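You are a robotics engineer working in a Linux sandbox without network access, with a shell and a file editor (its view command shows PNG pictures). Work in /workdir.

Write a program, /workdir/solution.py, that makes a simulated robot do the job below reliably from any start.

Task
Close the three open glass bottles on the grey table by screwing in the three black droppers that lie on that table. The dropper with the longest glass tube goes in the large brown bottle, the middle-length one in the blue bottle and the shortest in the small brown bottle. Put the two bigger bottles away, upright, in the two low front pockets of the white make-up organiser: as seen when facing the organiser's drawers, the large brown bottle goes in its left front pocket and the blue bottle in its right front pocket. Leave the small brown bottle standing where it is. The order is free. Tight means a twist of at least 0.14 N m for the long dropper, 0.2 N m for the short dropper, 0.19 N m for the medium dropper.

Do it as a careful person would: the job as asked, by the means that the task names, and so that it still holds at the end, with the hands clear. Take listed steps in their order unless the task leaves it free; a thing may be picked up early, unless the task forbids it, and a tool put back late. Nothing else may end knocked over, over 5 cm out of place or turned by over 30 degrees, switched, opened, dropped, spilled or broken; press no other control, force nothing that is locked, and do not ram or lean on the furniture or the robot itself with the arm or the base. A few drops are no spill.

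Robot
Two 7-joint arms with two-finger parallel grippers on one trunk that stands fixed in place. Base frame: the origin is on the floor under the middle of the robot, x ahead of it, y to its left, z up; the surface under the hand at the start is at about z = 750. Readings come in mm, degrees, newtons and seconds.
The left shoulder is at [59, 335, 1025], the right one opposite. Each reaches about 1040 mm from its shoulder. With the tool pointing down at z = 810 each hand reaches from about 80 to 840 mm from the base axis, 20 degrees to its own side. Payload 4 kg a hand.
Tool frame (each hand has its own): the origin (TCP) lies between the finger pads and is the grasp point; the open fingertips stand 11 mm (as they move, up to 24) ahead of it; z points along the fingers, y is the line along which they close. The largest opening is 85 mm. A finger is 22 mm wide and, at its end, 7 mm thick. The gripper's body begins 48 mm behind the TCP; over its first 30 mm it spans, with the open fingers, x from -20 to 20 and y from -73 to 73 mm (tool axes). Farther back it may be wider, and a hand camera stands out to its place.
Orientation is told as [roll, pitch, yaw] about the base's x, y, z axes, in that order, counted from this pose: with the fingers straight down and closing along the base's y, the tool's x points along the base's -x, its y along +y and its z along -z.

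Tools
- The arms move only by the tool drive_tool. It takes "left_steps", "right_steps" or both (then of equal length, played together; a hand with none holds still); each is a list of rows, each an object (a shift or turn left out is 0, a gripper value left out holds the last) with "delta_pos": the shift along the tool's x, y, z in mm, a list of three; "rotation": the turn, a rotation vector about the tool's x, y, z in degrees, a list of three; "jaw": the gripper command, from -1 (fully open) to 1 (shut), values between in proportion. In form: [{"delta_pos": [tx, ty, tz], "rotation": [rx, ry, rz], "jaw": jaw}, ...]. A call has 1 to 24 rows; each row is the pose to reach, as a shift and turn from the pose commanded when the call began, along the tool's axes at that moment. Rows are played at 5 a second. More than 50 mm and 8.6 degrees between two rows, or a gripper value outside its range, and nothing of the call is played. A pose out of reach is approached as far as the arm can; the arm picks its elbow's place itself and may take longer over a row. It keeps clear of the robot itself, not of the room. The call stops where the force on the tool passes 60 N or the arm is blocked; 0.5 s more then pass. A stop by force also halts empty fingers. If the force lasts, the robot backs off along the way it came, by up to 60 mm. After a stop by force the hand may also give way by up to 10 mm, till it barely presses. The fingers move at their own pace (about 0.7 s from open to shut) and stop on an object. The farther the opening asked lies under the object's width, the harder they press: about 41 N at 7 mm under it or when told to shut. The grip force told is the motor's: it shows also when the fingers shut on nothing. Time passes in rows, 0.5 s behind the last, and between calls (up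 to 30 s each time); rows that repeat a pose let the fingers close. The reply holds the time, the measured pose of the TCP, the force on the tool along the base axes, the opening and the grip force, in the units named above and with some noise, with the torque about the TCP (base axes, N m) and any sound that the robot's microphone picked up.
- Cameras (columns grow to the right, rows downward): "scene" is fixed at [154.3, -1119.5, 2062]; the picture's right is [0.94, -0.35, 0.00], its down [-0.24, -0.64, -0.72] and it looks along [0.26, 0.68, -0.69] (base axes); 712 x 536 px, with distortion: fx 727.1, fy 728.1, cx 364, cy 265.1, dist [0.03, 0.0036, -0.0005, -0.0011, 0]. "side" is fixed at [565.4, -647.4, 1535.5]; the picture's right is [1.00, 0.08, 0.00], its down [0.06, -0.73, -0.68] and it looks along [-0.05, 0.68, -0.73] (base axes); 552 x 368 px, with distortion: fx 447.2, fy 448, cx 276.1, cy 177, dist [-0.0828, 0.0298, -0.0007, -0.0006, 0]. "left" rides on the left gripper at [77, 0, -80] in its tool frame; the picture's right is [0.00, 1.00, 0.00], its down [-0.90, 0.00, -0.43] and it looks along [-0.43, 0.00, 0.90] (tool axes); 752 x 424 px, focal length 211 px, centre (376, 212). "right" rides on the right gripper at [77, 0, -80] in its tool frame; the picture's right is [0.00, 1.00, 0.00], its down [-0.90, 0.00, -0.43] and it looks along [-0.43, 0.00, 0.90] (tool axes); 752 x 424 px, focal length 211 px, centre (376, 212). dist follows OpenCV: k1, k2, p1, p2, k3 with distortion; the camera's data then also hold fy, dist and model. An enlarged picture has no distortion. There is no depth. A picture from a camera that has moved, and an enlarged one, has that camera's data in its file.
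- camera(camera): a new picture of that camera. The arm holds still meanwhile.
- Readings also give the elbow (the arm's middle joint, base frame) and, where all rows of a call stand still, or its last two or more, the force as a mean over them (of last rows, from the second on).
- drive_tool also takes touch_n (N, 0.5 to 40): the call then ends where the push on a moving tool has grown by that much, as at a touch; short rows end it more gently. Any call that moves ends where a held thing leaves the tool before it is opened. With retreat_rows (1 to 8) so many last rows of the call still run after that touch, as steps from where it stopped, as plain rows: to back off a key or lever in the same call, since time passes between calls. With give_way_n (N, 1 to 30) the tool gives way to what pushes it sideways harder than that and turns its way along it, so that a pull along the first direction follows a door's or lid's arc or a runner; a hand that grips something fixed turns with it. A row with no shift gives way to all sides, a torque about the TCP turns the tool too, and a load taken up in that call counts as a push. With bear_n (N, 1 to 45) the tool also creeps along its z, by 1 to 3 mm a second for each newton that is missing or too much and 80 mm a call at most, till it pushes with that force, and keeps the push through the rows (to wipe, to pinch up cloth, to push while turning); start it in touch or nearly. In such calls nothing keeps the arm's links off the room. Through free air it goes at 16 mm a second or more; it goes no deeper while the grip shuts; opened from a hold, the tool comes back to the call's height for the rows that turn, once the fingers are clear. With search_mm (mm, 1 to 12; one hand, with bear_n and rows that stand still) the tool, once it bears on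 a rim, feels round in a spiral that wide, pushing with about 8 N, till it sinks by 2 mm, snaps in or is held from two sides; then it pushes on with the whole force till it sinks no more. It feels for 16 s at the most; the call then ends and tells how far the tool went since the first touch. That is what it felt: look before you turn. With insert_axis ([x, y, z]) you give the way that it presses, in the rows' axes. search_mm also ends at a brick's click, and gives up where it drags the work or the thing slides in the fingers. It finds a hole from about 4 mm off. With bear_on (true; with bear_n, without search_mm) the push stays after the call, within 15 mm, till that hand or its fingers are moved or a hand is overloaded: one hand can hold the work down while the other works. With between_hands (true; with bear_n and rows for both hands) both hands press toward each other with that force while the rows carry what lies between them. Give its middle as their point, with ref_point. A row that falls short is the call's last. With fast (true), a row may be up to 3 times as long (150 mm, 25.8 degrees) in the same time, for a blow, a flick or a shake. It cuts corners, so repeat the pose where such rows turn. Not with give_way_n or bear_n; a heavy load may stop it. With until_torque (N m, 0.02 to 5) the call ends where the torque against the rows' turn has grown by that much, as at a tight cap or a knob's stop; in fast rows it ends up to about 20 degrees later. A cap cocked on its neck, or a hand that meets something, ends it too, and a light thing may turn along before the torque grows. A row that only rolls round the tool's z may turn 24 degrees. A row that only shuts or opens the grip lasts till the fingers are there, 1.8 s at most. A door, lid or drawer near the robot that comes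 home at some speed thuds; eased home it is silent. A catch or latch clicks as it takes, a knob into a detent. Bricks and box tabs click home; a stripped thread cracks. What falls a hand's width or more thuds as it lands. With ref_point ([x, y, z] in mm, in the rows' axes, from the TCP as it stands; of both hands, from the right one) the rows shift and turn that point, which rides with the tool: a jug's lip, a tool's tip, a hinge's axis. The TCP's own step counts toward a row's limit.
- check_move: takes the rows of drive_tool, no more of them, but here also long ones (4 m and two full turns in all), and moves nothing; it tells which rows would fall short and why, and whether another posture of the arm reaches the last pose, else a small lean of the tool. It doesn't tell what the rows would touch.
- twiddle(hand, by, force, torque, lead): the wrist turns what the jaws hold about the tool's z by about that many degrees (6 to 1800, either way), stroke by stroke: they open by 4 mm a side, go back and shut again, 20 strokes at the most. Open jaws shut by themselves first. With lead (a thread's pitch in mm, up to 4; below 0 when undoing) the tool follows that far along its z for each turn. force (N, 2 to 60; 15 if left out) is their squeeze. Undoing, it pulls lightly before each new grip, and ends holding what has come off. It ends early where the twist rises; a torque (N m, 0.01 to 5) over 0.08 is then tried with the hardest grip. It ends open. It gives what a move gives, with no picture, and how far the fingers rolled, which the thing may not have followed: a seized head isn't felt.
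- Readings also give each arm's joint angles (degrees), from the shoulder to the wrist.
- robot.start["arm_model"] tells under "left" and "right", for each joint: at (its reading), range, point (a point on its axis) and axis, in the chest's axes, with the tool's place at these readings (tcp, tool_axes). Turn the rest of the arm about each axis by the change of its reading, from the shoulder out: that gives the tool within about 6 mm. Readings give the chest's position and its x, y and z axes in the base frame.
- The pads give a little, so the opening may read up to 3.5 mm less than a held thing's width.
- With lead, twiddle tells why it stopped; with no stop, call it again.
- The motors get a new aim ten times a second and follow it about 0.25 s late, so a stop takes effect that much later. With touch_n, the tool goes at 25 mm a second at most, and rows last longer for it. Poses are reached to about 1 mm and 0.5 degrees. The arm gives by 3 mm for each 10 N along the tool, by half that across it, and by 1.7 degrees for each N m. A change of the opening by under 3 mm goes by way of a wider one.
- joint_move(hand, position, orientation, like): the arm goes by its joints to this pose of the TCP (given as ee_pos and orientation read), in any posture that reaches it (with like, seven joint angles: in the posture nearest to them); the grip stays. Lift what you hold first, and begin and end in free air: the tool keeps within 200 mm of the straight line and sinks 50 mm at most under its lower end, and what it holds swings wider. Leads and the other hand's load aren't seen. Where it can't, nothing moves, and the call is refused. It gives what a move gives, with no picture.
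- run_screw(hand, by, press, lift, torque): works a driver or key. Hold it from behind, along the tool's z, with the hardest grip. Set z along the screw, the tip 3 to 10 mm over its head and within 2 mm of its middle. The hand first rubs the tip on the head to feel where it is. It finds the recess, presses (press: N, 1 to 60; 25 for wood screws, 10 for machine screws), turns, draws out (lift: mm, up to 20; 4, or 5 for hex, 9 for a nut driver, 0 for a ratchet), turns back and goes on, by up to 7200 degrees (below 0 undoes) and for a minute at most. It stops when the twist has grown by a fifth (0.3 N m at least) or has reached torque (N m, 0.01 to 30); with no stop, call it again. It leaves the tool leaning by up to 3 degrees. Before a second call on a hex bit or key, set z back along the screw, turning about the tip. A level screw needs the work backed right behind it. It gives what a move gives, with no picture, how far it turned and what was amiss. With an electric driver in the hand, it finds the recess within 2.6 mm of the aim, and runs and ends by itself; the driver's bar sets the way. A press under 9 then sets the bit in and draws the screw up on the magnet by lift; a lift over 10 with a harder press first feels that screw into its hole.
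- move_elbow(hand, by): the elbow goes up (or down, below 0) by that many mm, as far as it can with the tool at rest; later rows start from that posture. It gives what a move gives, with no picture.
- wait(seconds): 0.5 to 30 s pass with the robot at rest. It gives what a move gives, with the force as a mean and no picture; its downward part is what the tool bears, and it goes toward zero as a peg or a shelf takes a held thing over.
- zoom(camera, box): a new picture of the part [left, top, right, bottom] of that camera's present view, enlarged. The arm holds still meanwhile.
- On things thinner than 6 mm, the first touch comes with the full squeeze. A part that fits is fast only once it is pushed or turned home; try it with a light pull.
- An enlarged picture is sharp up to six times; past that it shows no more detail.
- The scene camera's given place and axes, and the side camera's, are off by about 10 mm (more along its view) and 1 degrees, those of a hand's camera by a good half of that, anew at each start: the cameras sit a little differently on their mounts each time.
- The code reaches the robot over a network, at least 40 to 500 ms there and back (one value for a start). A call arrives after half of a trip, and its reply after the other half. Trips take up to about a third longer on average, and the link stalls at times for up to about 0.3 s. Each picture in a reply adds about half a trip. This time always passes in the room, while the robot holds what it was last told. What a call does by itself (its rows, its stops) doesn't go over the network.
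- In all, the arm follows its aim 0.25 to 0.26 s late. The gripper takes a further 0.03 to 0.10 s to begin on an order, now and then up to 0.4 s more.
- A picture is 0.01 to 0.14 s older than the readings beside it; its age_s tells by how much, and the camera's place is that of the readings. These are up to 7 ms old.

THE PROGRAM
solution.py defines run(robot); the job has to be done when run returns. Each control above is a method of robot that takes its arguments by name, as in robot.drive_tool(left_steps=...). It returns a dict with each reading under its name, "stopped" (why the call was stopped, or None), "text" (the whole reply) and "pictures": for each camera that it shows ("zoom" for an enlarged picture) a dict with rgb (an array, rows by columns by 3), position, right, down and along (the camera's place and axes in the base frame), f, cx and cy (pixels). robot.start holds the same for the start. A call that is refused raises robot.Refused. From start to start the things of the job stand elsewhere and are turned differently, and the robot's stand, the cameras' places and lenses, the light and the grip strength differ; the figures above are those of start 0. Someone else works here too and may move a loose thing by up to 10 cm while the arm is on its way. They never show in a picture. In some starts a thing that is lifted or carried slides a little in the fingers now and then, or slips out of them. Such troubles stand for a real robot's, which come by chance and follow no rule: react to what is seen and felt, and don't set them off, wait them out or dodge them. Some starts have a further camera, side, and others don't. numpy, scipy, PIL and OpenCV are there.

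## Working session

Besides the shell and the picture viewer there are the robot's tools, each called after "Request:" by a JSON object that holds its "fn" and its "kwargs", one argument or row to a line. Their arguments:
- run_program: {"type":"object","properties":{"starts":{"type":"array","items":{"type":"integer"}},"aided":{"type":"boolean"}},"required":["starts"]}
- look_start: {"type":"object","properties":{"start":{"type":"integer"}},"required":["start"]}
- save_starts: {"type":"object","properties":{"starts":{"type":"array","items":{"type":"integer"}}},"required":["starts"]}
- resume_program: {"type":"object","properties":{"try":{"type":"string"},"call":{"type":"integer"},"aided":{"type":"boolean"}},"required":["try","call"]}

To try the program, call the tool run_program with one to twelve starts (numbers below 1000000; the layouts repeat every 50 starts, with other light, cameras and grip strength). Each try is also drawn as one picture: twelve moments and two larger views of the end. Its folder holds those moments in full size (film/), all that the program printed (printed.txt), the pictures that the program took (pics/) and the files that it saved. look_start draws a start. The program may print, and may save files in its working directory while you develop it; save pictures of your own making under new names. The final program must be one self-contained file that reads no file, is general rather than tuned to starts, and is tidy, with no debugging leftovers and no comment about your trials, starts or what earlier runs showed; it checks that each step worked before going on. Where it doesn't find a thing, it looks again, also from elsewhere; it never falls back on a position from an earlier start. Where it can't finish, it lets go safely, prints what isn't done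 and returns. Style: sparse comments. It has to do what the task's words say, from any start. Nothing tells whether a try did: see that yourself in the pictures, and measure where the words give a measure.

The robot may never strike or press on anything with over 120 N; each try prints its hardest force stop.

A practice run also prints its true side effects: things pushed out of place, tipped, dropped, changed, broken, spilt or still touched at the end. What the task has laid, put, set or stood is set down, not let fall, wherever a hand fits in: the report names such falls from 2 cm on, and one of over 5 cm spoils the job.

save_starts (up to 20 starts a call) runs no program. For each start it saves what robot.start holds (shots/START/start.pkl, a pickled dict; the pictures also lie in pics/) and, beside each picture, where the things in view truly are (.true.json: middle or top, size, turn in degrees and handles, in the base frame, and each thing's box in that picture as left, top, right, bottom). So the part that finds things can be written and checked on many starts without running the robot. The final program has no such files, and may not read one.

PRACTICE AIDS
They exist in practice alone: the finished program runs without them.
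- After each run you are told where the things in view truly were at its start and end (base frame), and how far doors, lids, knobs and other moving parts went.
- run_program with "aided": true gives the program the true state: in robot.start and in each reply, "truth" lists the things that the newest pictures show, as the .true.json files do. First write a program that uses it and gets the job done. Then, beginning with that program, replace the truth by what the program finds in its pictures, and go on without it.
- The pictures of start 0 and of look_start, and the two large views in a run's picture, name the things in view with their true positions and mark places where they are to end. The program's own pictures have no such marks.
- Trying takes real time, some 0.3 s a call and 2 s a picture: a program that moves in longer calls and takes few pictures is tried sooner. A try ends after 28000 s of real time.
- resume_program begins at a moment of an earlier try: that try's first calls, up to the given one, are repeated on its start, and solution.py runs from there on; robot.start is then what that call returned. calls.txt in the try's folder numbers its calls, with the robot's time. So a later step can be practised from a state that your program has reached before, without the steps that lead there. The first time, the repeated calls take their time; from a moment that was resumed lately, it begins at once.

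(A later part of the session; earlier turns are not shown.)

Request:
{"fn": "run_program", "kwargs": {
  "starts": [40,41,42,43,44,45,46,47,48,49]
}}

```text
start 40: the program ran to its end; ended at 1091 s after 531 calls; force stops 0; side effects: none; picture: runs/033_start40/film.png
truly, at the start (base frame, mm): large dropper bottle middle [785.0, 62.0, 805.0], turned 93.0 degrees; lavender bottle middle [761.0, -161.0, 789.0], turned -161.0 degrees; slim dropper bottle middle [787.0, -24.0, 779.0], turned 125.0 degrees; organiser left front pocket top [909.0, 76.0, 757.0], turned -90.0 degrees; organiser right front pocket top [909.0, -193.0, 757.0], turned -90.0 degrees; medium dropper middle [580.0, -130.0, 760.0], turned -90.0 degrees; long dropper middle [596.0, 210.0, 758.0], turned -90.0 degrees; short dropper middle [634.0, 65.0, 761.0], turned 165.0 degrees
truly, at the end (base frame, mm): large dropper bottle middle [909.0, 79.0, 812.0], turned 93.0 degrees; lavender bottle middle [910.0, -195.0, 796.0], turned -160.0 degrees; slim dropper bottle middle [786.0, -23.0, 779.0], turned 123.0 degrees; organiser left front pocket top [909.0, 76.0, 757.0], turned -90.0 degrees; organiser right front pocket top [909.0, -193.0, 757.0], turned -90.0 degrees
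truly, parts that move: organiser lid turns from 0 (shut) to 67 (open) degrees: -0 at the start, -0 to -0 on the way, -0 at the end; organiser top drawer slides from 0 (shut) to 140 (open) mm: 0 at the start, 0 to 0 on the way, 0 at the end; swivel mirror turns from 0 (shut) to 180 (open) degrees: 124.1 at the start, 124.1 to 124.2 on the way, 124.2 at the end; organiser bottom drawer slides from 0 (shut) to 140 (open) mm: 0 at the start, 0 to 0 on the way, 0 at the end
The large brown bottle is closed with the long dropper, to a twist of 0.25 N m.
The blue bottle is closed with the medium dropper, to a twist of 0.33 N m.
The small brown bottle is closed with the short dropper, to a twist of 0.31 N m.
Done: all three bottles are closed and in their places.

start 41: the program ran to its end; ended at 954 s after 541 calls; force stops 0; side effects: none; picture: runs/033_start41/film.png
truly, at the start (base frame, mm): large dropper bottle middle [737.0, 61.0, 805.0], turned 49.0 degrees; lavender bottle middle [697.0, -163.0, 789.0], turned 24.0 degrees; slim dropper bottle middle [726.0, -58.0, 779.0], turned -20.0 degrees; medium dropper middle [529.0, -180.0, 760.0], turned -90.0 degrees; long dropper middle [546.0, 160.0, 758.0], turned -90.0 degrees; short dropper middle [584.0, 15.0, 761.0], turned 165.0 degrees
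truly, at the end (base frame, mm): large dropper bottle middle [856.0, 39.0, 812.0], turned 48.0 degrees; lavender bottle middle [858.0, -235.0, 796.0], turned 23.0 degrees; slim dropper bottle middle [726.0, -58.0, 779.0], turned -23.0 degrees; organiser right front pocket top [859.0, -234.0, 757.0], turned -90.0 degrees
truly, parts that move: organiser lid turns from 0 (shut) to 67 (open) degrees: -0 at the start, -0 to -0 on the way, -0 at the end; organiser top drawer slides from 0 (shut) to 140 (open) mm: 0 at the start, 0 to 0 on the way, 0 at the end; swivel mirror turns from 0 (shut) to 180 (open) degrees: 124.1 at the start, 124.1 to 124.2 on the way, 124.2 at the end; organiser bottom drawer slides from 0 (shut) to 140 (open) mm: 0 at the start, 0 to 0 on the way, 0 at the end; oil pump slides from 0 (shut) to 15 (open) mm: -0 at the start, -0 to -0 on the way, -0 at the end
The large brown bottle is closed with the long dropper, to a twist of 0.25 N m.
The blue bottle is closed with the medium dropper, to a twist of 0.32 N m.
The small brown bottle is closed with the short dropper, to a twist of 0.30 N m.
Done: all three bottles are closed and in their places.

start 42: the program ran to its end; ended at 935 s after 517 calls; force stops 0; side effects: none; picture: runs/033_start42/film.png
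truly, at the start (base frame, mm): large dropper bottle middle [647.0, 102.0, 805.0], turned 98.0 degrees; lavender bottle middle [612.0, -151.0, 789.0], turned 160.0 degrees; slim dropper bottle middle [643.0, -29.0, 779.0], turned 7.0 degrees; organiser right front pocket top [794.0, -216.0, 757.0], turned -90.0 degrees; medium dropper middle [529.0, -230.0, 760.0], turned -90.0 degrees; long dropper middle [546.0, 110.0, 758.0], turned -90.0 degrees; short dropper middle [584.0, -35.0, 761.0], turned 165.0 degrees; perfume cap middle [798.0, -65.0, 909.0], turned -82.0 degrees; perfume bottle middle [798.0, -65.0, 861.0], turned -82.0 degrees
truly, at the end (base frame, mm): large dropper bottle middle [793.0, 56.0, 812.0], turned 98.0 degrees; lavender bottle middle [794.0, -218.0, 796.0], turned 158.0 degrees; slim dropper bottle middle [643.0, -29.0, 779.0], turned 7.0 degrees; organiser right front pocket top [794.0, -216.0, 757.0], turned -90.0 degrees
truly, parts that move: organiser lid turns from 0 (shut) to 67 (open) degrees: -0 at the start, -0 to -0 on the way, -0 at the end; organiser top drawer slides from 0 (shut) to 140 (open) mm: 0 at the start, 0 to 0 on the way, 0 at the end; swivel mirror turns from 0 (shut) to 180 (open) degrees: 124.1 at the start, 124.1 to 124.2 on the way, 124.2 at the end; organiser bottom drawer slides from 0 (shut) to 140 (open) mm: 0 at the start, 0 to 0 on the way, 0 at the end
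The large brown bottle is closed with the long dropper, to a twist of 0.28 N m.
The blue bottle is closed with the medium dropper, to a twist of 0.30 N m.
Setback: there is no room to pick up the short dropper
Setback: there is no room to pick up the short dropper
Setback: there is no room to pick up the short dropper
Setback: there is no room to pick up the short dropper
Not done: the small brown bottle is not closed.

start 43: the program ran to its end; ended at 976 s after 545 calls; force stops 0; side effects: none; picture: runs/033_start43/film.png
truly, at the start (base frame, mm): large dropper bottle middle [657.0, 145.0, 805.0], turned -13.0 degrees; lavender bottle middle [633.0, -93.0, 789.0], turned 144.0 degrees; slim dropper bottle middle [673.0, 26.0, 779.0], turned -178.0 degrees; organiser right front pocket top [809.0, -162.0, 757.0], turned -90.0 degrees; medium dropper middle [480.0, -130.0, 760.0], turned -90.0 degrees; long dropper middle [496.0, 210.0, 758.0], turned -90.0 degrees; short dropper middle [534.0, 65.0, 761.0], turned 165.0 degrees
truly, at the end (base frame, mm): large dropper bottle middle [808.0, 110.0, 812.0], turned -13.0 degrees; lavender bottle middle [808.0, -163.0, 796.0], turned 145.0 degrees; slim dropper bottle middle [673.0, 25.0, 779.0], turned 176.0 degrees; organiser right front pocket top [809.0, -162.0, 757.0], turned -90.0 degrees; glass stirring rod middle [565.0, -650.0, 753.0], turned -82.0 degrees
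truly, parts that move: organiser lid turns from 0 (shut) to 67 (open) degrees: -0 at the start, -0 to -0 on the way, -0 at the end; organiser top drawer slides from 0 (shut) to 140 (open) mm: 0 at the start, 0 to 0 on the way, 0 at the end; swivel mirror turns from 0 (shut) to 180 (open) degrees: 124.1 at the start, 124.1 to 124.2 on the way, 124.2 at the end; organiser bottom drawer slides from 0 (shut) to 140 (open) mm: 0 at the start, 0 to 0 on the way, 0 at the end; oil pump slides from 0 (shut) to 15 (open) mm: -0 at the start, -0 to -0 on the way, -0 at the end
The large brown bottle is closed with the long dropper, to a twist of 0.26 N m.
The blue bottle is closed with the medium dropper, to a twist of 0.33 N m.
The small brown bottle is closed with the short dropper, to a twist of 0.32 N m.
Done: all three bottles are closed and in their places.

start 44: the program ran to its end; ended at 1058 s after 612 calls; force stops 0; side effects: none; picture: runs/033_start44/film.png
truly, at the start (base frame, mm): large dropper bottle middle [715.0, -20.0, 805.0], turned -47.0 degrees; lavender bottle middle [681.0, -292.0, 789.0], turned 51.0 degrees; slim dropper bottle middle [722.0, -147.0, 779.0], turned -90.0 degrees; organiser right front pocket top [859.0, -338.0, 757.0], turned -90.0 degrees; long dropper middle [546.0, 110.0, 758.0], turned -90.0 degrees; medium dropper middle [529.0, -230.0, 760.0], turned -90.0 degrees; short dropper middle [584.0, -35.0, 761.0], turned 165.0 degrees
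truly, at the end (base frame, mm): large dropper bottle middle [860.0, -66.0, 812.0], turned -47.0 degrees; lavender bottle middle [858.0, -343.0, 796.0], turned 42.0 degrees; slim dropper bottle middle [722.0, -147.0, 779.0], turned -89.0 degrees; organiser left front pocket top [859.0, -69.0, 757.0], turned -90.0 degrees; organiser right front pocket top [859.0, -338.0, 757.0], turned -90.0 degrees
truly, parts that move: organiser lid turns from 0 (shut) to 67 (open) degrees: -0 at the start, -0 to -0 on the way, -0 at the end; organiser top drawer slides from 0 (shut) to 140 (open) mm: 0 at the start, 0 to 0 on the way, 0 at the end; organiser bottom drawer slides from 0 (shut) to 140 (open) mm: 0 at the start, 0 to 0 on the way, 0 at the end; swivel mirror turns from 0 (shut) to 180 (open) degrees: 124.1 at the start, 124.1 to 124.2 on the way, 124.2 at the end; oil pump slides from 0 (shut) to 15 (open) mm: -0 at the start, -0 to -0 on the way, -0 at the end
The large brown bottle is closed with the long dropper, to a twist of 0.24 N m.
The blue bottle is closed with the medium dropper, to a twist of 0.30 N m.
Setback: the blue bottle slid or met something, and was set down on the way
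The small brown bottle is closed with the short dropper, to a twist of 0.31 N m.
Done: all three bottles are closed and in their places.

start 45: the program ran to its end; ended at 1223 s after 587 calls; force stops 0; side effects: none; picture: runs/033_start45/film.png
truly, at the start (base frame, mm): large dropper bottle middle [719.0, 131.0, 805.0], turned -120.0 degrees; lavender bottle middle [700.0, -56.0, 789.0], turned -85.0 degrees; slim dropper bottle middle [730.0, 49.0, 779.0], turned -151.0 degrees; organiser left front pocket top [859.0, 151.0, 757.0], turned -90.0 degrees; organiser right front pocket top [859.0, -118.0, 757.0], turned -90.0 degrees; medium dropper middle [529.0, -180.0, 760.0], turned -90.0 degrees; long dropper middle [546.0, 160.0, 758.0], turned -90.0 degrees; short dropper middle [584.0, 15.0, 761.0], turned 165.0 degrees; perfume cap middle [864.0, 33.0, 909.0], turned -82.0 degrees; perfume bottle middle [864.0, 33.0, 861.0], turned -82.0 degrees
truly, at the end (base frame, mm): large dropper bottle middle [861.0, 152.0, 812.0], turned -113.0 degrees; lavender bottle middle [860.0, -120.0, 796.0], turned -85.0 degrees; slim dropper bottle middle [731.0, 49.0, 779.0], turned -151.0 degrees; organiser left front pocket top [859.0, 151.0, 757.0], turned -90.0 degrees; organiser right front pocket top [859.0, -118.0, 757.0], turned -90.0 degrees
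truly, parts that move: organiser lid turns from 0 (shut) to 67 (open) degrees: -0 at the start, -0 to -0 on the way, -0 at the end; organiser top drawer slides from 0 (shut) to 140 (open) mm: 0 at the start, 0 to 0 on the way, 0 at the end; swivel mirror turns from 0 (shut) to 180 (open) degrees: 124.1 at the start, 124.1 to 124.2 on the way, 124.2 at the end; organiser bottom drawer slides from 0 (shut) to 140 (open) mm: 0 at the start, 0 to 0 on the way, 0 at the end; oil pump slides from 0 (shut) to 15 (open) mm: -0 at the start, -0 to -0 on the way, -0 at the end
The large brown bottle is closed with the long dropper, to a twist of 0.25 N m.
Setback: the large brown bottle slid or met something, and was set down on the way
The blue bottle is closed with the medium dropper, to a twist of 0.29 N m.
The small brown bottle is closed with the short dropper, to a twist of 0.31 N m.
Done: all three bottles are closed and in their places.

start 46: the program ran to its end; ended at 1024 s after 619 calls; force stops 0; side effects: none; picture: runs/033_start46/film.png
truly, at the start (base frame, mm): large dropper bottle middle [772.0, 76.0, 805.0], turned -70.0 degrees; lavender bottle middle [721.0, -184.0, 789.0], turned 107.0 degrees; slim dropper bottle middle [776.0, -47.0, 779.0], turned -20.0 degrees; organiser right front pocket top [909.0, -224.0, 757.0], turned -90.0 degrees; medium dropper middle [580.0, -130.0, 760.0], turned -90.0 degrees; long dropper middle [596.0, 210.0, 758.0], turned -90.0 degrees; short dropper middle [634.0, 65.0, 761.0], turned 165.0 degrees; perfume cap middle [913.0, -73.0, 909.0], turned -82.0 degrees
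truly, at the end (base frame, mm): large dropper bottle middle [909.0, 49.0, 812.0], turned -71.0 degrees; lavender bottle middle [909.0, -225.0, 796.0], turned 106.0 degrees; slim dropper bottle middle [776.0, -48.0, 779.0], turned -25.0 degrees; organiser left front pocket top [909.0, 45.0, 757.0], turned -90.0 degrees; organiser right front pocket top [909.0, -224.0, 757.0], turned -90.0 degrees
truly, parts that move: organiser lid turns from 0 (shut) to 67 (open) degrees: -0 at the start, -0 to -0 on the way, -0 at the end; organiser top drawer slides from 0 (shut) to 140 (open) mm: 0 at the start, 0 to 0 on the way, 0 at the end; swivel mirror turns from 0 (shut) to 180 (open) degrees: 124.1 at the start, 124.1 to 124.2 on the way, 124.2 at the end; organiser bottom drawer slides from 0 (shut) to 140 (open) mm: 0 at the start, 0 to 0 on the way, 0 at the end; oil pump slides from 0 (shut) to 15 (open) mm: -0 at the start, -0 to -0 on the way, -0 at the end
The large brown bottle is closed with the long dropper, to a twist of 0.26 N m.
The blue bottle is closed with the medium dropper, to a twist of 0.33 N m.
The small brown bottle is closed with the short dropper, to a twist of 0.33 N m.
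Done: all three bottles are closed and in their places.

start 47: the program ran to its end; ended at 938 s after 544 calls; force stops 0; side effects: none; picture: runs/033_start47/film.png
truly, at the start (base frame, mm): large dropper bottle middle [739.0, 51.0, 805.0], turned -160.0 degrees; lavender bottle middle [702.0, -165.0, 789.0], turned 45.0 degrees; slim dropper bottle middle [747.0, -53.0, 779.0], turned -82.0 degrees; organiser right front pocket top [859.0, -246.0, 757.0], turned -90.0 degrees; medium dropper middle [529.0, -180.0, 760.0], turned -90.0 degrees; long dropper middle [546.0, 160.0, 758.0], turned -90.0 degrees; short dropper middle [584.0, 15.0, 761.0], turned 165.0 degrees; perfume cap middle [863.0, -95.0, 909.0], turned -82.0 degrees
truly, at the end (base frame, mm): large dropper bottle middle [863.0, 28.0, 812.0], turned -159.0 degrees; lavender bottle middle [861.0, -245.0, 796.0], turned 44.0 degrees; slim dropper bottle middle [748.0, -54.0, 779.0], turned -82.0 degrees; organiser right front pocket top [859.0, -246.0, 757.0], turned -90.0 degrees
truly, parts that move: organiser lid turns from 0 (shut) to 67 (open) degrees: -0 at the start, -0 to -0 on the way, -0 at the end; organiser top drawer slides from 0 (shut) to 140 (open) mm: 0 at the start, 0 to 0 on the way, 0 at the end; swivel mirror turns from 0 (shut) to 180 (open) degrees: 124.1 at the start, 124.1 to 124.2 on the way, 124.2 at the end; organiser bottom drawer slides from 0 (shut) to 140 (open) mm: 0 at the start, 0 to 0 on the way, 0 at the end; oil pump slides from 0 (shut) to 15 (open) mm: -0 at the start, -0 to -0 on the way, -0 at the end
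The large brown bottle is closed with the long dropper, to a twist of 0.25 N m.
The blue bottle is closed with the medium dropper, to a twist of 0.31 N m.
The small brown bottle is closed with the short dropper, to a twist of 0.32 N m.
Done: all three bottles are closed and in their places.

start 48: the program ran to its end; ended at 1051 s after 547 calls; force stops 0; side effects: none; picture: runs/033_start48/film.png
truly, at the start (base frame, mm): large dropper bottle middle [732.0, 48.0, 805.0], turned 39.0 degrees; lavender bottle middle [687.0, -163.0, 789.0], turned 54.0 degrees; slim dropper bottle middle [726.0, -21.0, 779.0], turned -20.0 degrees; organiser left front pocket top [859.0, 71.0, 757.0], turned -90.0 degrees; medium dropper middle [529.0, -180.0, 760.0], turned -90.0 degrees; long dropper middle [546.0, 160.0, 758.0], turned -90.0 degrees; short dropper middle [584.0, 15.0, 761.0], turned 165.0 degrees
truly, at the end (base frame, mm): large dropper bottle middle [858.0, 75.0, 812.0], turned 39.0 degrees; lavender bottle middle [859.0, -201.0, 796.0], turned 53.0 degrees; slim dropper bottle middle [725.0, -20.0, 779.0], turned -24.0 degrees; organiser right front pocket top [859.0, -198.0, 757.0], turned -90.0 degrees
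truly, parts that move: organiser lid turns from 0 (shut) to 67 (open) degrees: -0 at the start, -0 to -0 on the way, -0 at the end; organiser top drawer slides from 0 (shut) to 140 (open) mm: 0 at the start, 0 to 0 on the way, 0 at the end; swivel mirror turns from 0 (shut) to 180 (open) degrees: 124.1 at the start, 124.1 to 124.2 on the way, 124.2 at the end; organiser bottom drawer slides from 0 (shut) to 140 (open) mm: 0 at the start, 0 to 0 on the way, 0 at the end; oil pump slides from 0 (shut) to 15 (open) mm: -0 at the start, -0 to -0 on the way, -0 at the end
The large brown bottle is closed with the long dropper, to a twist of 0.26 N m.
The blue bottle is closed with the medium dropper, to a twist of 0.34 N m.
The small brown bottle is closed with the short dropper, to a twist of 0.31 N m.
Done: all three bottles are closed and in their places.

start 49: the program ran to its end; ended at 983 s after 593 calls; force stops 0; side effects: none; picture: runs/033_start49/film.png
truly, at the start (base frame, mm): large dropper bottle middle [672.0, -32.0, 805.0], turned -70.0 degrees; lavender bottle middle [620.0, -272.0, 789.0], turned -70.0 degrees; slim dropper bottle middle [676.0, -155.0, 779.0], turned -20.0 degrees; long dropper middle [496.0, 110.0, 758.0], turned -90.0 degrees; medium dropper middle [479.0, -230.0, 760.0], turned -90.0 degrees; short dropper middle [534.0, -35.0, 761.0], turned 165.0 degrees; perfume cap middle [813.0, -180.0, 909.0], turned -82.0 degrees; glass stirring rod middle [565.0, -750.0, 753.0], turned -82.0 degrees; perfume bottle middle [813.0, -180.0, 861.0], turned -82.0 degrees; organiser lid middle [843.0, -196.0, 870.0], turned to -0.0 degrees (shut 0.0, open 67.0); deodorant cap middle [850.0, -665.0, 843.0],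 turned -90.0 degrees; organiser top drawer middle [846.0, -196.0, 830.0], slid to 0.0 (shut 0.0, open 140.0); swivel mirror middle [896.0, -196.0, 988.0], turned to 124.1 degrees (shut 0.0, open 180.0); roll-on deodorant middle [850.0, -665.0, 800.0], turned -90.0 degrees
truly, at the end (base frame, mm): large dropper bottle middle [807.0, -57.0, 812.0], turned -69.0 degrees; lavender bottle middle [806.0, -333.0, 796.0], turned -71.0 degrees; slim dropper bottle middle [677.0, -153.0, 779.0], turned -21.0 degrees; organiser left front pocket top [809.0, -62.0, 757.0], turned -90.0 degrees; organiser right front pocket top [809.0, -331.0, 757.0], turned -90.0 degrees
truly, parts that move: organiser lid turns from 0 (shut) to 67 (open) degrees: -0 at the start, -0 to -0 on the way, -0 at the end; organiser top drawer slides from 0 (shut) to 140 (open) mm: 0 at the start, 0 to 0 on the way, 0 at the end; swivel mirror turns from 0 (shut) to 180 (open) degrees: 124.1 at the start, 124.1 to 124.2 on the way, 124.2 at the end; organiser bottom drawer slides from 0 (shut) to 140 (open) mm: 0 at the start, 0 to 0 on the way, 0 at the end; oil pump slides from 0 (shut) to 15 (open) mm: -0 at the start, -0 to -0 on the way, -0 at the end
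The large brown bottle is closed with the long dropper, to a twist of 0.27 N m.
The blue bottle is closed with the medium dropper, to a twist of 0.30 N m.
The small brown bottle is closed with the short dropper, to a twist of 0.30 N m.
Done: all three bottles are closed and in their places.
```

View /workdir/runs/033_start42/film.png

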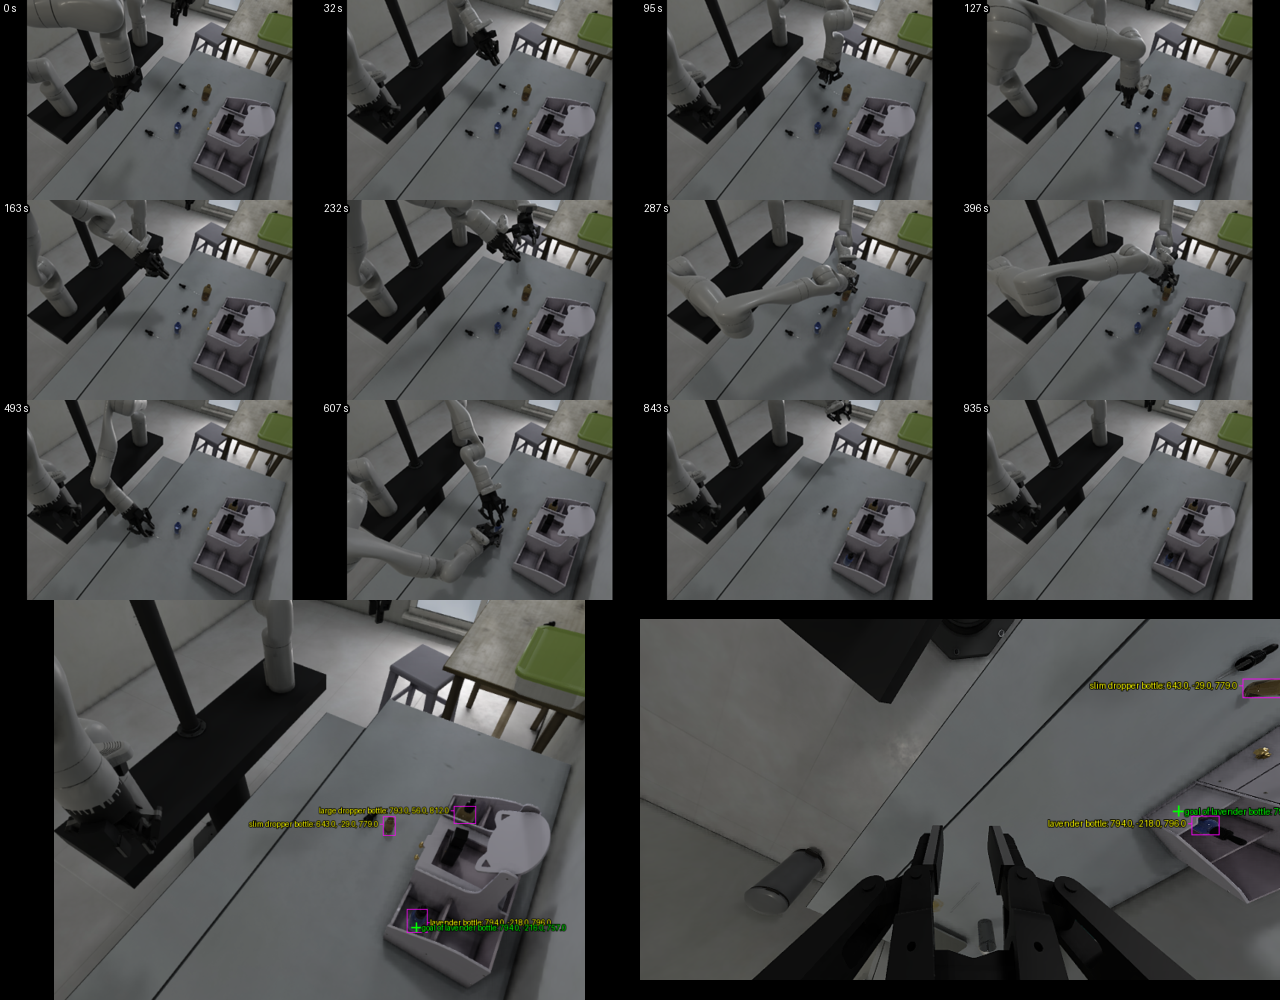

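```bash
cd /workdir && md5sum solution.py dev/final_v2.py && cat src/e_plan.py
```

```text
7ecb02fbf244eec4a245755868ef4a78  solution.py
7ecb02fbf244eec4a245755868ef4a78  dev/final_v2.py


# ---------------------------------------------------------------- planning the grasps

PICK_LEAN = 45.0
PICK_POINT = np.array([-3.9, 0.0, 26.1])  # where the middle of the collar's rim lies in the tool when picked
# Grasps of a lying collar, as (lean, turned about, roll round the collar, the rim's place in the tool).
SLANTING = (PICK_LEAN, False, 0, tuple(PICK_POINT))
FROM_TOP = [(0.0, False, 0, (-8, 0, 14.5)), (0.0, True, 0, (8, 0, 14.5))]
FALLEN = [(lean, False, roll, point) for roll in (0, 20, -20)
          for lean, point in ((45.0, (-5, 0, 23)), (20.0, (-8, 0, 18)), (0.0, (-10, 0, 15)))]
TURN_POINT = np.array([-7.0, 0.0, 26.5])  # the same while screwing
CARRY_POINT = np.array([-6.5, 0.0, 21.0])  # and while carrying
HOLD_POINT = np.array([0.0, 0.0, 10.0])  # where a held bottle's axis crosses the pads
LOOSE = 31.0  # opening that just clears a collar
WIDE = 42.0  # opening with which a collar is approached
HOVER = 15.0  # from a tube's tip to the mouth while it is measured
ABOVE = 55.0  # so much higher, the tube is out of the holder's view
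SAG = 32.0  # so far a carried bottle may slide in the fingers
SKIM = 18.0  # how high it is carried over the table
FOREARM = np.array([(0, 0, -z, 48) for z in (250, 280, 310)], float)


class Station:
    """How one hand holds a standing bottle while the other turns its dropper."""

    def __init__(self, worker, hold, lean, first, stroke):
        self.worker, self.holder = worker, OTHER[worker]
        self.hold, self.lean, self.first, self.stroke = hold, lean, first, stroke
        self.second = first - min(stroke, 50.0)
        self.back = -80 * heading(self.second)  # takes the worker out of the holder's way
        self.ease = self.holding = self.working = self.hover = None


def approach(T, back=65.0):
    """The way by which a slanting hand comes to a standing thing."""
    return between(shifted(T, 15 * UP - back * heading(bearing(T[:3, 2]))), T, step=17)


def from_above(path, room):
    """The path, begun from a height at which the hand is clear of any bottle."""
    rise = max(room.table + 165 - path[0][2, 3], 25)
    return between(shifted(path[0], (rise + 1) * UP), path[0], 30)[:-1] + path


def retreat(T):
    """The shift that draws a hand straight back."""
    return -70 * T[:3, 2]


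def hold_path(foot, hold):
    direction, lean, height = hold
    return approach(tool_at(foot + height * UP, slant(direction, lean, True), HOLD_POINT))


def pick_path(head, grasp):
    lean, flipped, roll, point = grasp
    rolled = turn(roll * head[:3, 2])
    T = tool_at(head[:3, 3], rolled @ slant(bearing(head[:3, 2]), lean, flipped), point)
    return [shifted(T, rolled @ (rise * UP)) for rise in (80, 55, 30, 8, 0)]


def turn_pose(rim, direction, lean, point=TURN_POINT):
    return tool_at(rim, slant(direction, lean, True), point)


def upright(grip, rim, direction):
    """The pose in which a held dropper hangs straight down from this point."""
    axes = slant(direction, PICK_LEAN, True)
    axes = turn(np.degrees(np.cross(axes @ grip[:3, 2], -UP))) @ axes
    return tool_at(rim, axes, grip[:3, 3])


def swept(path, balls):
    return np.vstack([moved_balls(T, balls) for T in path])


def plan_pick(mover, hand, thing, head, grasp=SLANTING):
    """The first posture for picking up, or laying down, a thing with its head at this place, or None."""
    path = from_above(pick_path(head, grasp), mover.room)
    balls, other = swept(path, hand_balls(WIDE)), mover.body(OTHER[hand])
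    if mover.room.gap(balls, [thing], table=False) < 4 or ball_gap(balls, other) < 30:
        return None
    plan = mover.plan(hand, path, other)
    return plan and plan[1][0]


def stations(mover, bottle, foot, worker):
    """Ways to close a bottle standing at foot, the roomiest first, judged by the hands alone."""
    room, holder, apart = mover.room, OTHER[worker], [bottle, bottle.dropper]
    rim = foot + (bottle.height - SKIRT) * UP
    working, holding = (np.vstack([hand_balls(width)[16:], FOREARM]) for width in (LOOSE, 2 * bottle.radius))
    directions = np.sort(np.arange(-30, 101, 10) * -SIDE[worker])
    rises = np.linspace(0, SKIRT + bottle.dropper.tube + HOVER + 5, 5)
    strokes = {}
    for lean in (45.0, 33.0):
        ways = [[turn_pose(rim, d, lean)] + [turn_pose(rim + rise * UP, d, PICK_LEAN, PICK_POINT) for rise in rises]
                for d in directions]
        balls = [swept(way, working) for way in ways]
        near = [norm(carry(way[0], FOREARM[-1, :3]) - mover.arms[worker].points[1]) < 715 for way in ways]
        strokes[lean] = balls, np.array([room.gap(b, apart) if ok else -1.0 for b, ok in zip(balls, near)])
    grips = {(65.0, 21.0), (70.0, 27.0)} if bottle.shoulder < 40 else {
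        (lean, height) for lean in (70.0, 78.0) for height in (bottle.shoulder - 12, 0.5 * bottle.shoulder + 14)}
    found = []
    for direction, grip in itertools.product(np.arange(-10, 91, 10) * -SIDE[holder], sorted(grips)):
        hold = (direction, *grip)
        path, coming = hold_path(foot, hold), hand_balls(2 * bottle.radius + 14)
        own = room.gap(swept(path, coming), [bottle], table=False)
        if own < 4 or room.gap(swept(path, coming[16:]), [bottle]) < 2:
            continue
        held = moved_balls(path[-1], holding)
        for lean, (balls, free) in strokes.items():
            gaps = np.minimum(free, [ball_gap(b, held) if f > 0 else -1 for b, f in zip(balls, free)])
            for count in (7, 6, 5, 4):
                for k in range(len(directions) - count + 1):
                    gap = min(gaps[k:k + count].min(), own)
                    if gap >= 4:
                        span = directions[k:k + count]
                        ease = (min(gap, 20) + 3 * count + lean / 10
                                - abs(abs(direction) - 45) / 15 - abs(abs(span.mean()) - 45) / 15)
                        found.append((ease, Station(worker, hold, lean, span.max(), 10.0 * (count - 1))))
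    return sorted(found, key=lambda f: -f[0])


def plan_station(mover, bottle, foot, worker):
    """The best station that both arms can take, or None."""
    rim, tube = foot + (bottle.height - SKIRT) * UP, bottle.dropper.tube
    holds, failed = {}, set()
    for ease, station in stations(mover, bottle, foot, worker):
        work = (station.lean, station.first, station.stroke)
        if work in failed:
            continue
        if station.hold not in holds:
            holds[station.hold] = mover.plan(station.holder, from_above(hold_path(foot, station.hold), mover.room))
        holding = holds[station.hold]
        if holding is None:
            continue
        high = rim + (SKIRT + tube + HOVER) * UP
        station.hover = high + ABOVE * UP
        path = [turn_pose(station.hover + shift, station.second, PICK_LEAN)
                for shift in (station.back, station.back / 2, 0, -ABOVE / 2 * UP)]
        coming = swept(path, np.vstack([hand_balls(WIDE), FOREARM]))
        path += [turn_pose(high, d, PICK_LEAN) for d in np.linspace(station.second, station.first, 4)]
        path += [turn_pose(at, station.first, PICK_LEAN) for at in np.linspace(high, rim, 4)[1:]]
        path += [turn_pose(rim, station.first - a, station.lean) for a in np.arange(0, station.stroke + 1, 10)]
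        working = mover.plan(worker, path, mover.body(station.holder, holding[1][-1], 2 * bottle.radius))
        if working is not None and mover.room.gap(coming, [bottle, bottle.dropper]) > 4:
            station.ease = ease - 2 * (working[0] + holding[0])
            station.holding, station.working = holding[1][0], working[1][0]
            return station
        failed.add(work)
    return None


def carry_ways(mover, bottle, hand, goal):
    """Ways to carry a bottle by its collar to a place, the roomiest first, as (grasp, corners, last pose)."""
    room, rise = mover.room, (bottle.height - SKIRT) * UP
    directions = np.arange(-48, 91, 6) * -SIDE[hand]

    def grasps(foot, opening, way):
        poses = [turn_pose(foot + rise, d, lean, CARRY_POINT) for d in directions for lean in (45.0, 30.0)]
        poses = [T for T in poses if norm(carry(T, FOREARM[-1, :3]) - mover.arms[hand].points[1]) < 720]
        return [(room.gap(swept(way(T), np.vstack([hand_balls(opening), FOREARM])), [bottle]), T) for T in poses]

    found = []
    ends = grasps(goal, LOOSE, lambda T: between(shifted(T, retreat(T)), T, 15))
    for (gap_a, A), (gap_b, B) in itertools.product(grasps(bottle.place[:3, 3], WIDE, approach), ends):
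        if min(gap_a, gap_b) > 2 and abs(A[2, 2] - B[2, 2]) < 0.01:
            swing = abs(wrap(bearing(A[:3, 2]) - bearing(B[:3, 2])))
            ease = min(gap_a, 20) + min(gap_b, 20) - swing / 15 - abs(bearing(B[:3, 2])) / 30 - 10 * abs(A[2, 2])
            found.append((ease, A, B))
    for _, A, B in sorted(found, key=lambda f: -f[0])[:25]:
        load = np.vstack([hand_balls(2 * COLLAR_RADIUS), FOREARM,
                          moved_balls(inverse(A), np.vstack([bottle.balls(), bottle.balls() - (0, 0, SAG, 0)]))])
        for corners in carry_corners(room, A, B, goal):
            if room.gap(swept(through(corners), load), [bottle], table=False) > 3:
                yield A, corners, B
                break


def carry_corners(room, A, B, goal):
    """Corners of ways from above one grasp to above another, the lowest way first."""
    inward = room.organiser[:3, 0]
    depth = (goal - room.organiser[:3, 3]) @ inward
    low, high, over = SKIM * UP, (SAG + 150) * UP, (SAG + 78) * UP
    before = shifted(B, -(depth + 48) * inward)
    last = [shifted(B, low)] if depth < 0 else [shifted(before, low), shifted(before, over), shifted(B, over)]
    yield [shifted(A, low)] + last
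    for back in (50, 100):
        yield [shifted(A, low), shifted(A, low - back * inward), shifted(last[0], -back * inward)] + last
    yield [shifted(A, low), shifted(A, high), shifted(B, high), last[-1]]


def through(corners):
    return corners[:1] + [T for a, b in zip(corners, corners[1:]) for T in between(a, b, 25)]


def plan_carry(mover, bottle, goal):
    """The hand, its first posture and its way for carrying a bottle to a place, or None."""
    for hand in sorted(HANDS, key=lambda h: -SIDE[h] * (goal[1] + bottle.place[1, 3])):
        for grasp, corners, end in carry_ways(mover, bottle, hand, goal):
            path = from_above(approach(grasp), mover.room) + through(corners + [end, shifted(end, retreat(end))])
            plan = mover.plan(hand, path, mover.body(OTHER[hand]))
            if plan is not None:
                return hand, plan[1][0], grasp, corners, end
    return None


def plan_setting(mover, hand, bottle, grip, spots):
    """The first posture and the last pose for standing a held bottle on one of these spots, or None."""
    balls = np.vstack([hand_balls(WIDE)[16:], FOREARM])
    for spot, direction in itertools.product(spots, (-40, -10, -70)):
        end = pose(spot) @ inverse(grip)
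        end = swung(end, spot, (SIDE[hand] * direction - bearing(end[:3, 2])) * UP)
        path = between(shifted(end, 50 * UP), end, 10) + between(end, shifted(end, retreat(end)), 20)
        plan = mover.room.gap(swept(path, balls), [bottle]) > 10 and mover.plan(hand, path, mover.body(OTHER[hand]))
        if plan:
            return plan[1][0], end
    return None


def free_spots(room, near, radius, apart):
    """Points of the table before the robot with so much room round them, the nearest first."""
    spots = [carry(room.organiser, (x, y, 0)) for x in range(-290, -69, 20) for y in range(-200, 241, 20)]
    spots = [p for p in spots if room.gap(np.array([(*p + z * UP, radius) for z in (10, 60)]), apart, table=False) > 0]
    return sorted(spots, key=lambda p: norm(p - near))
```

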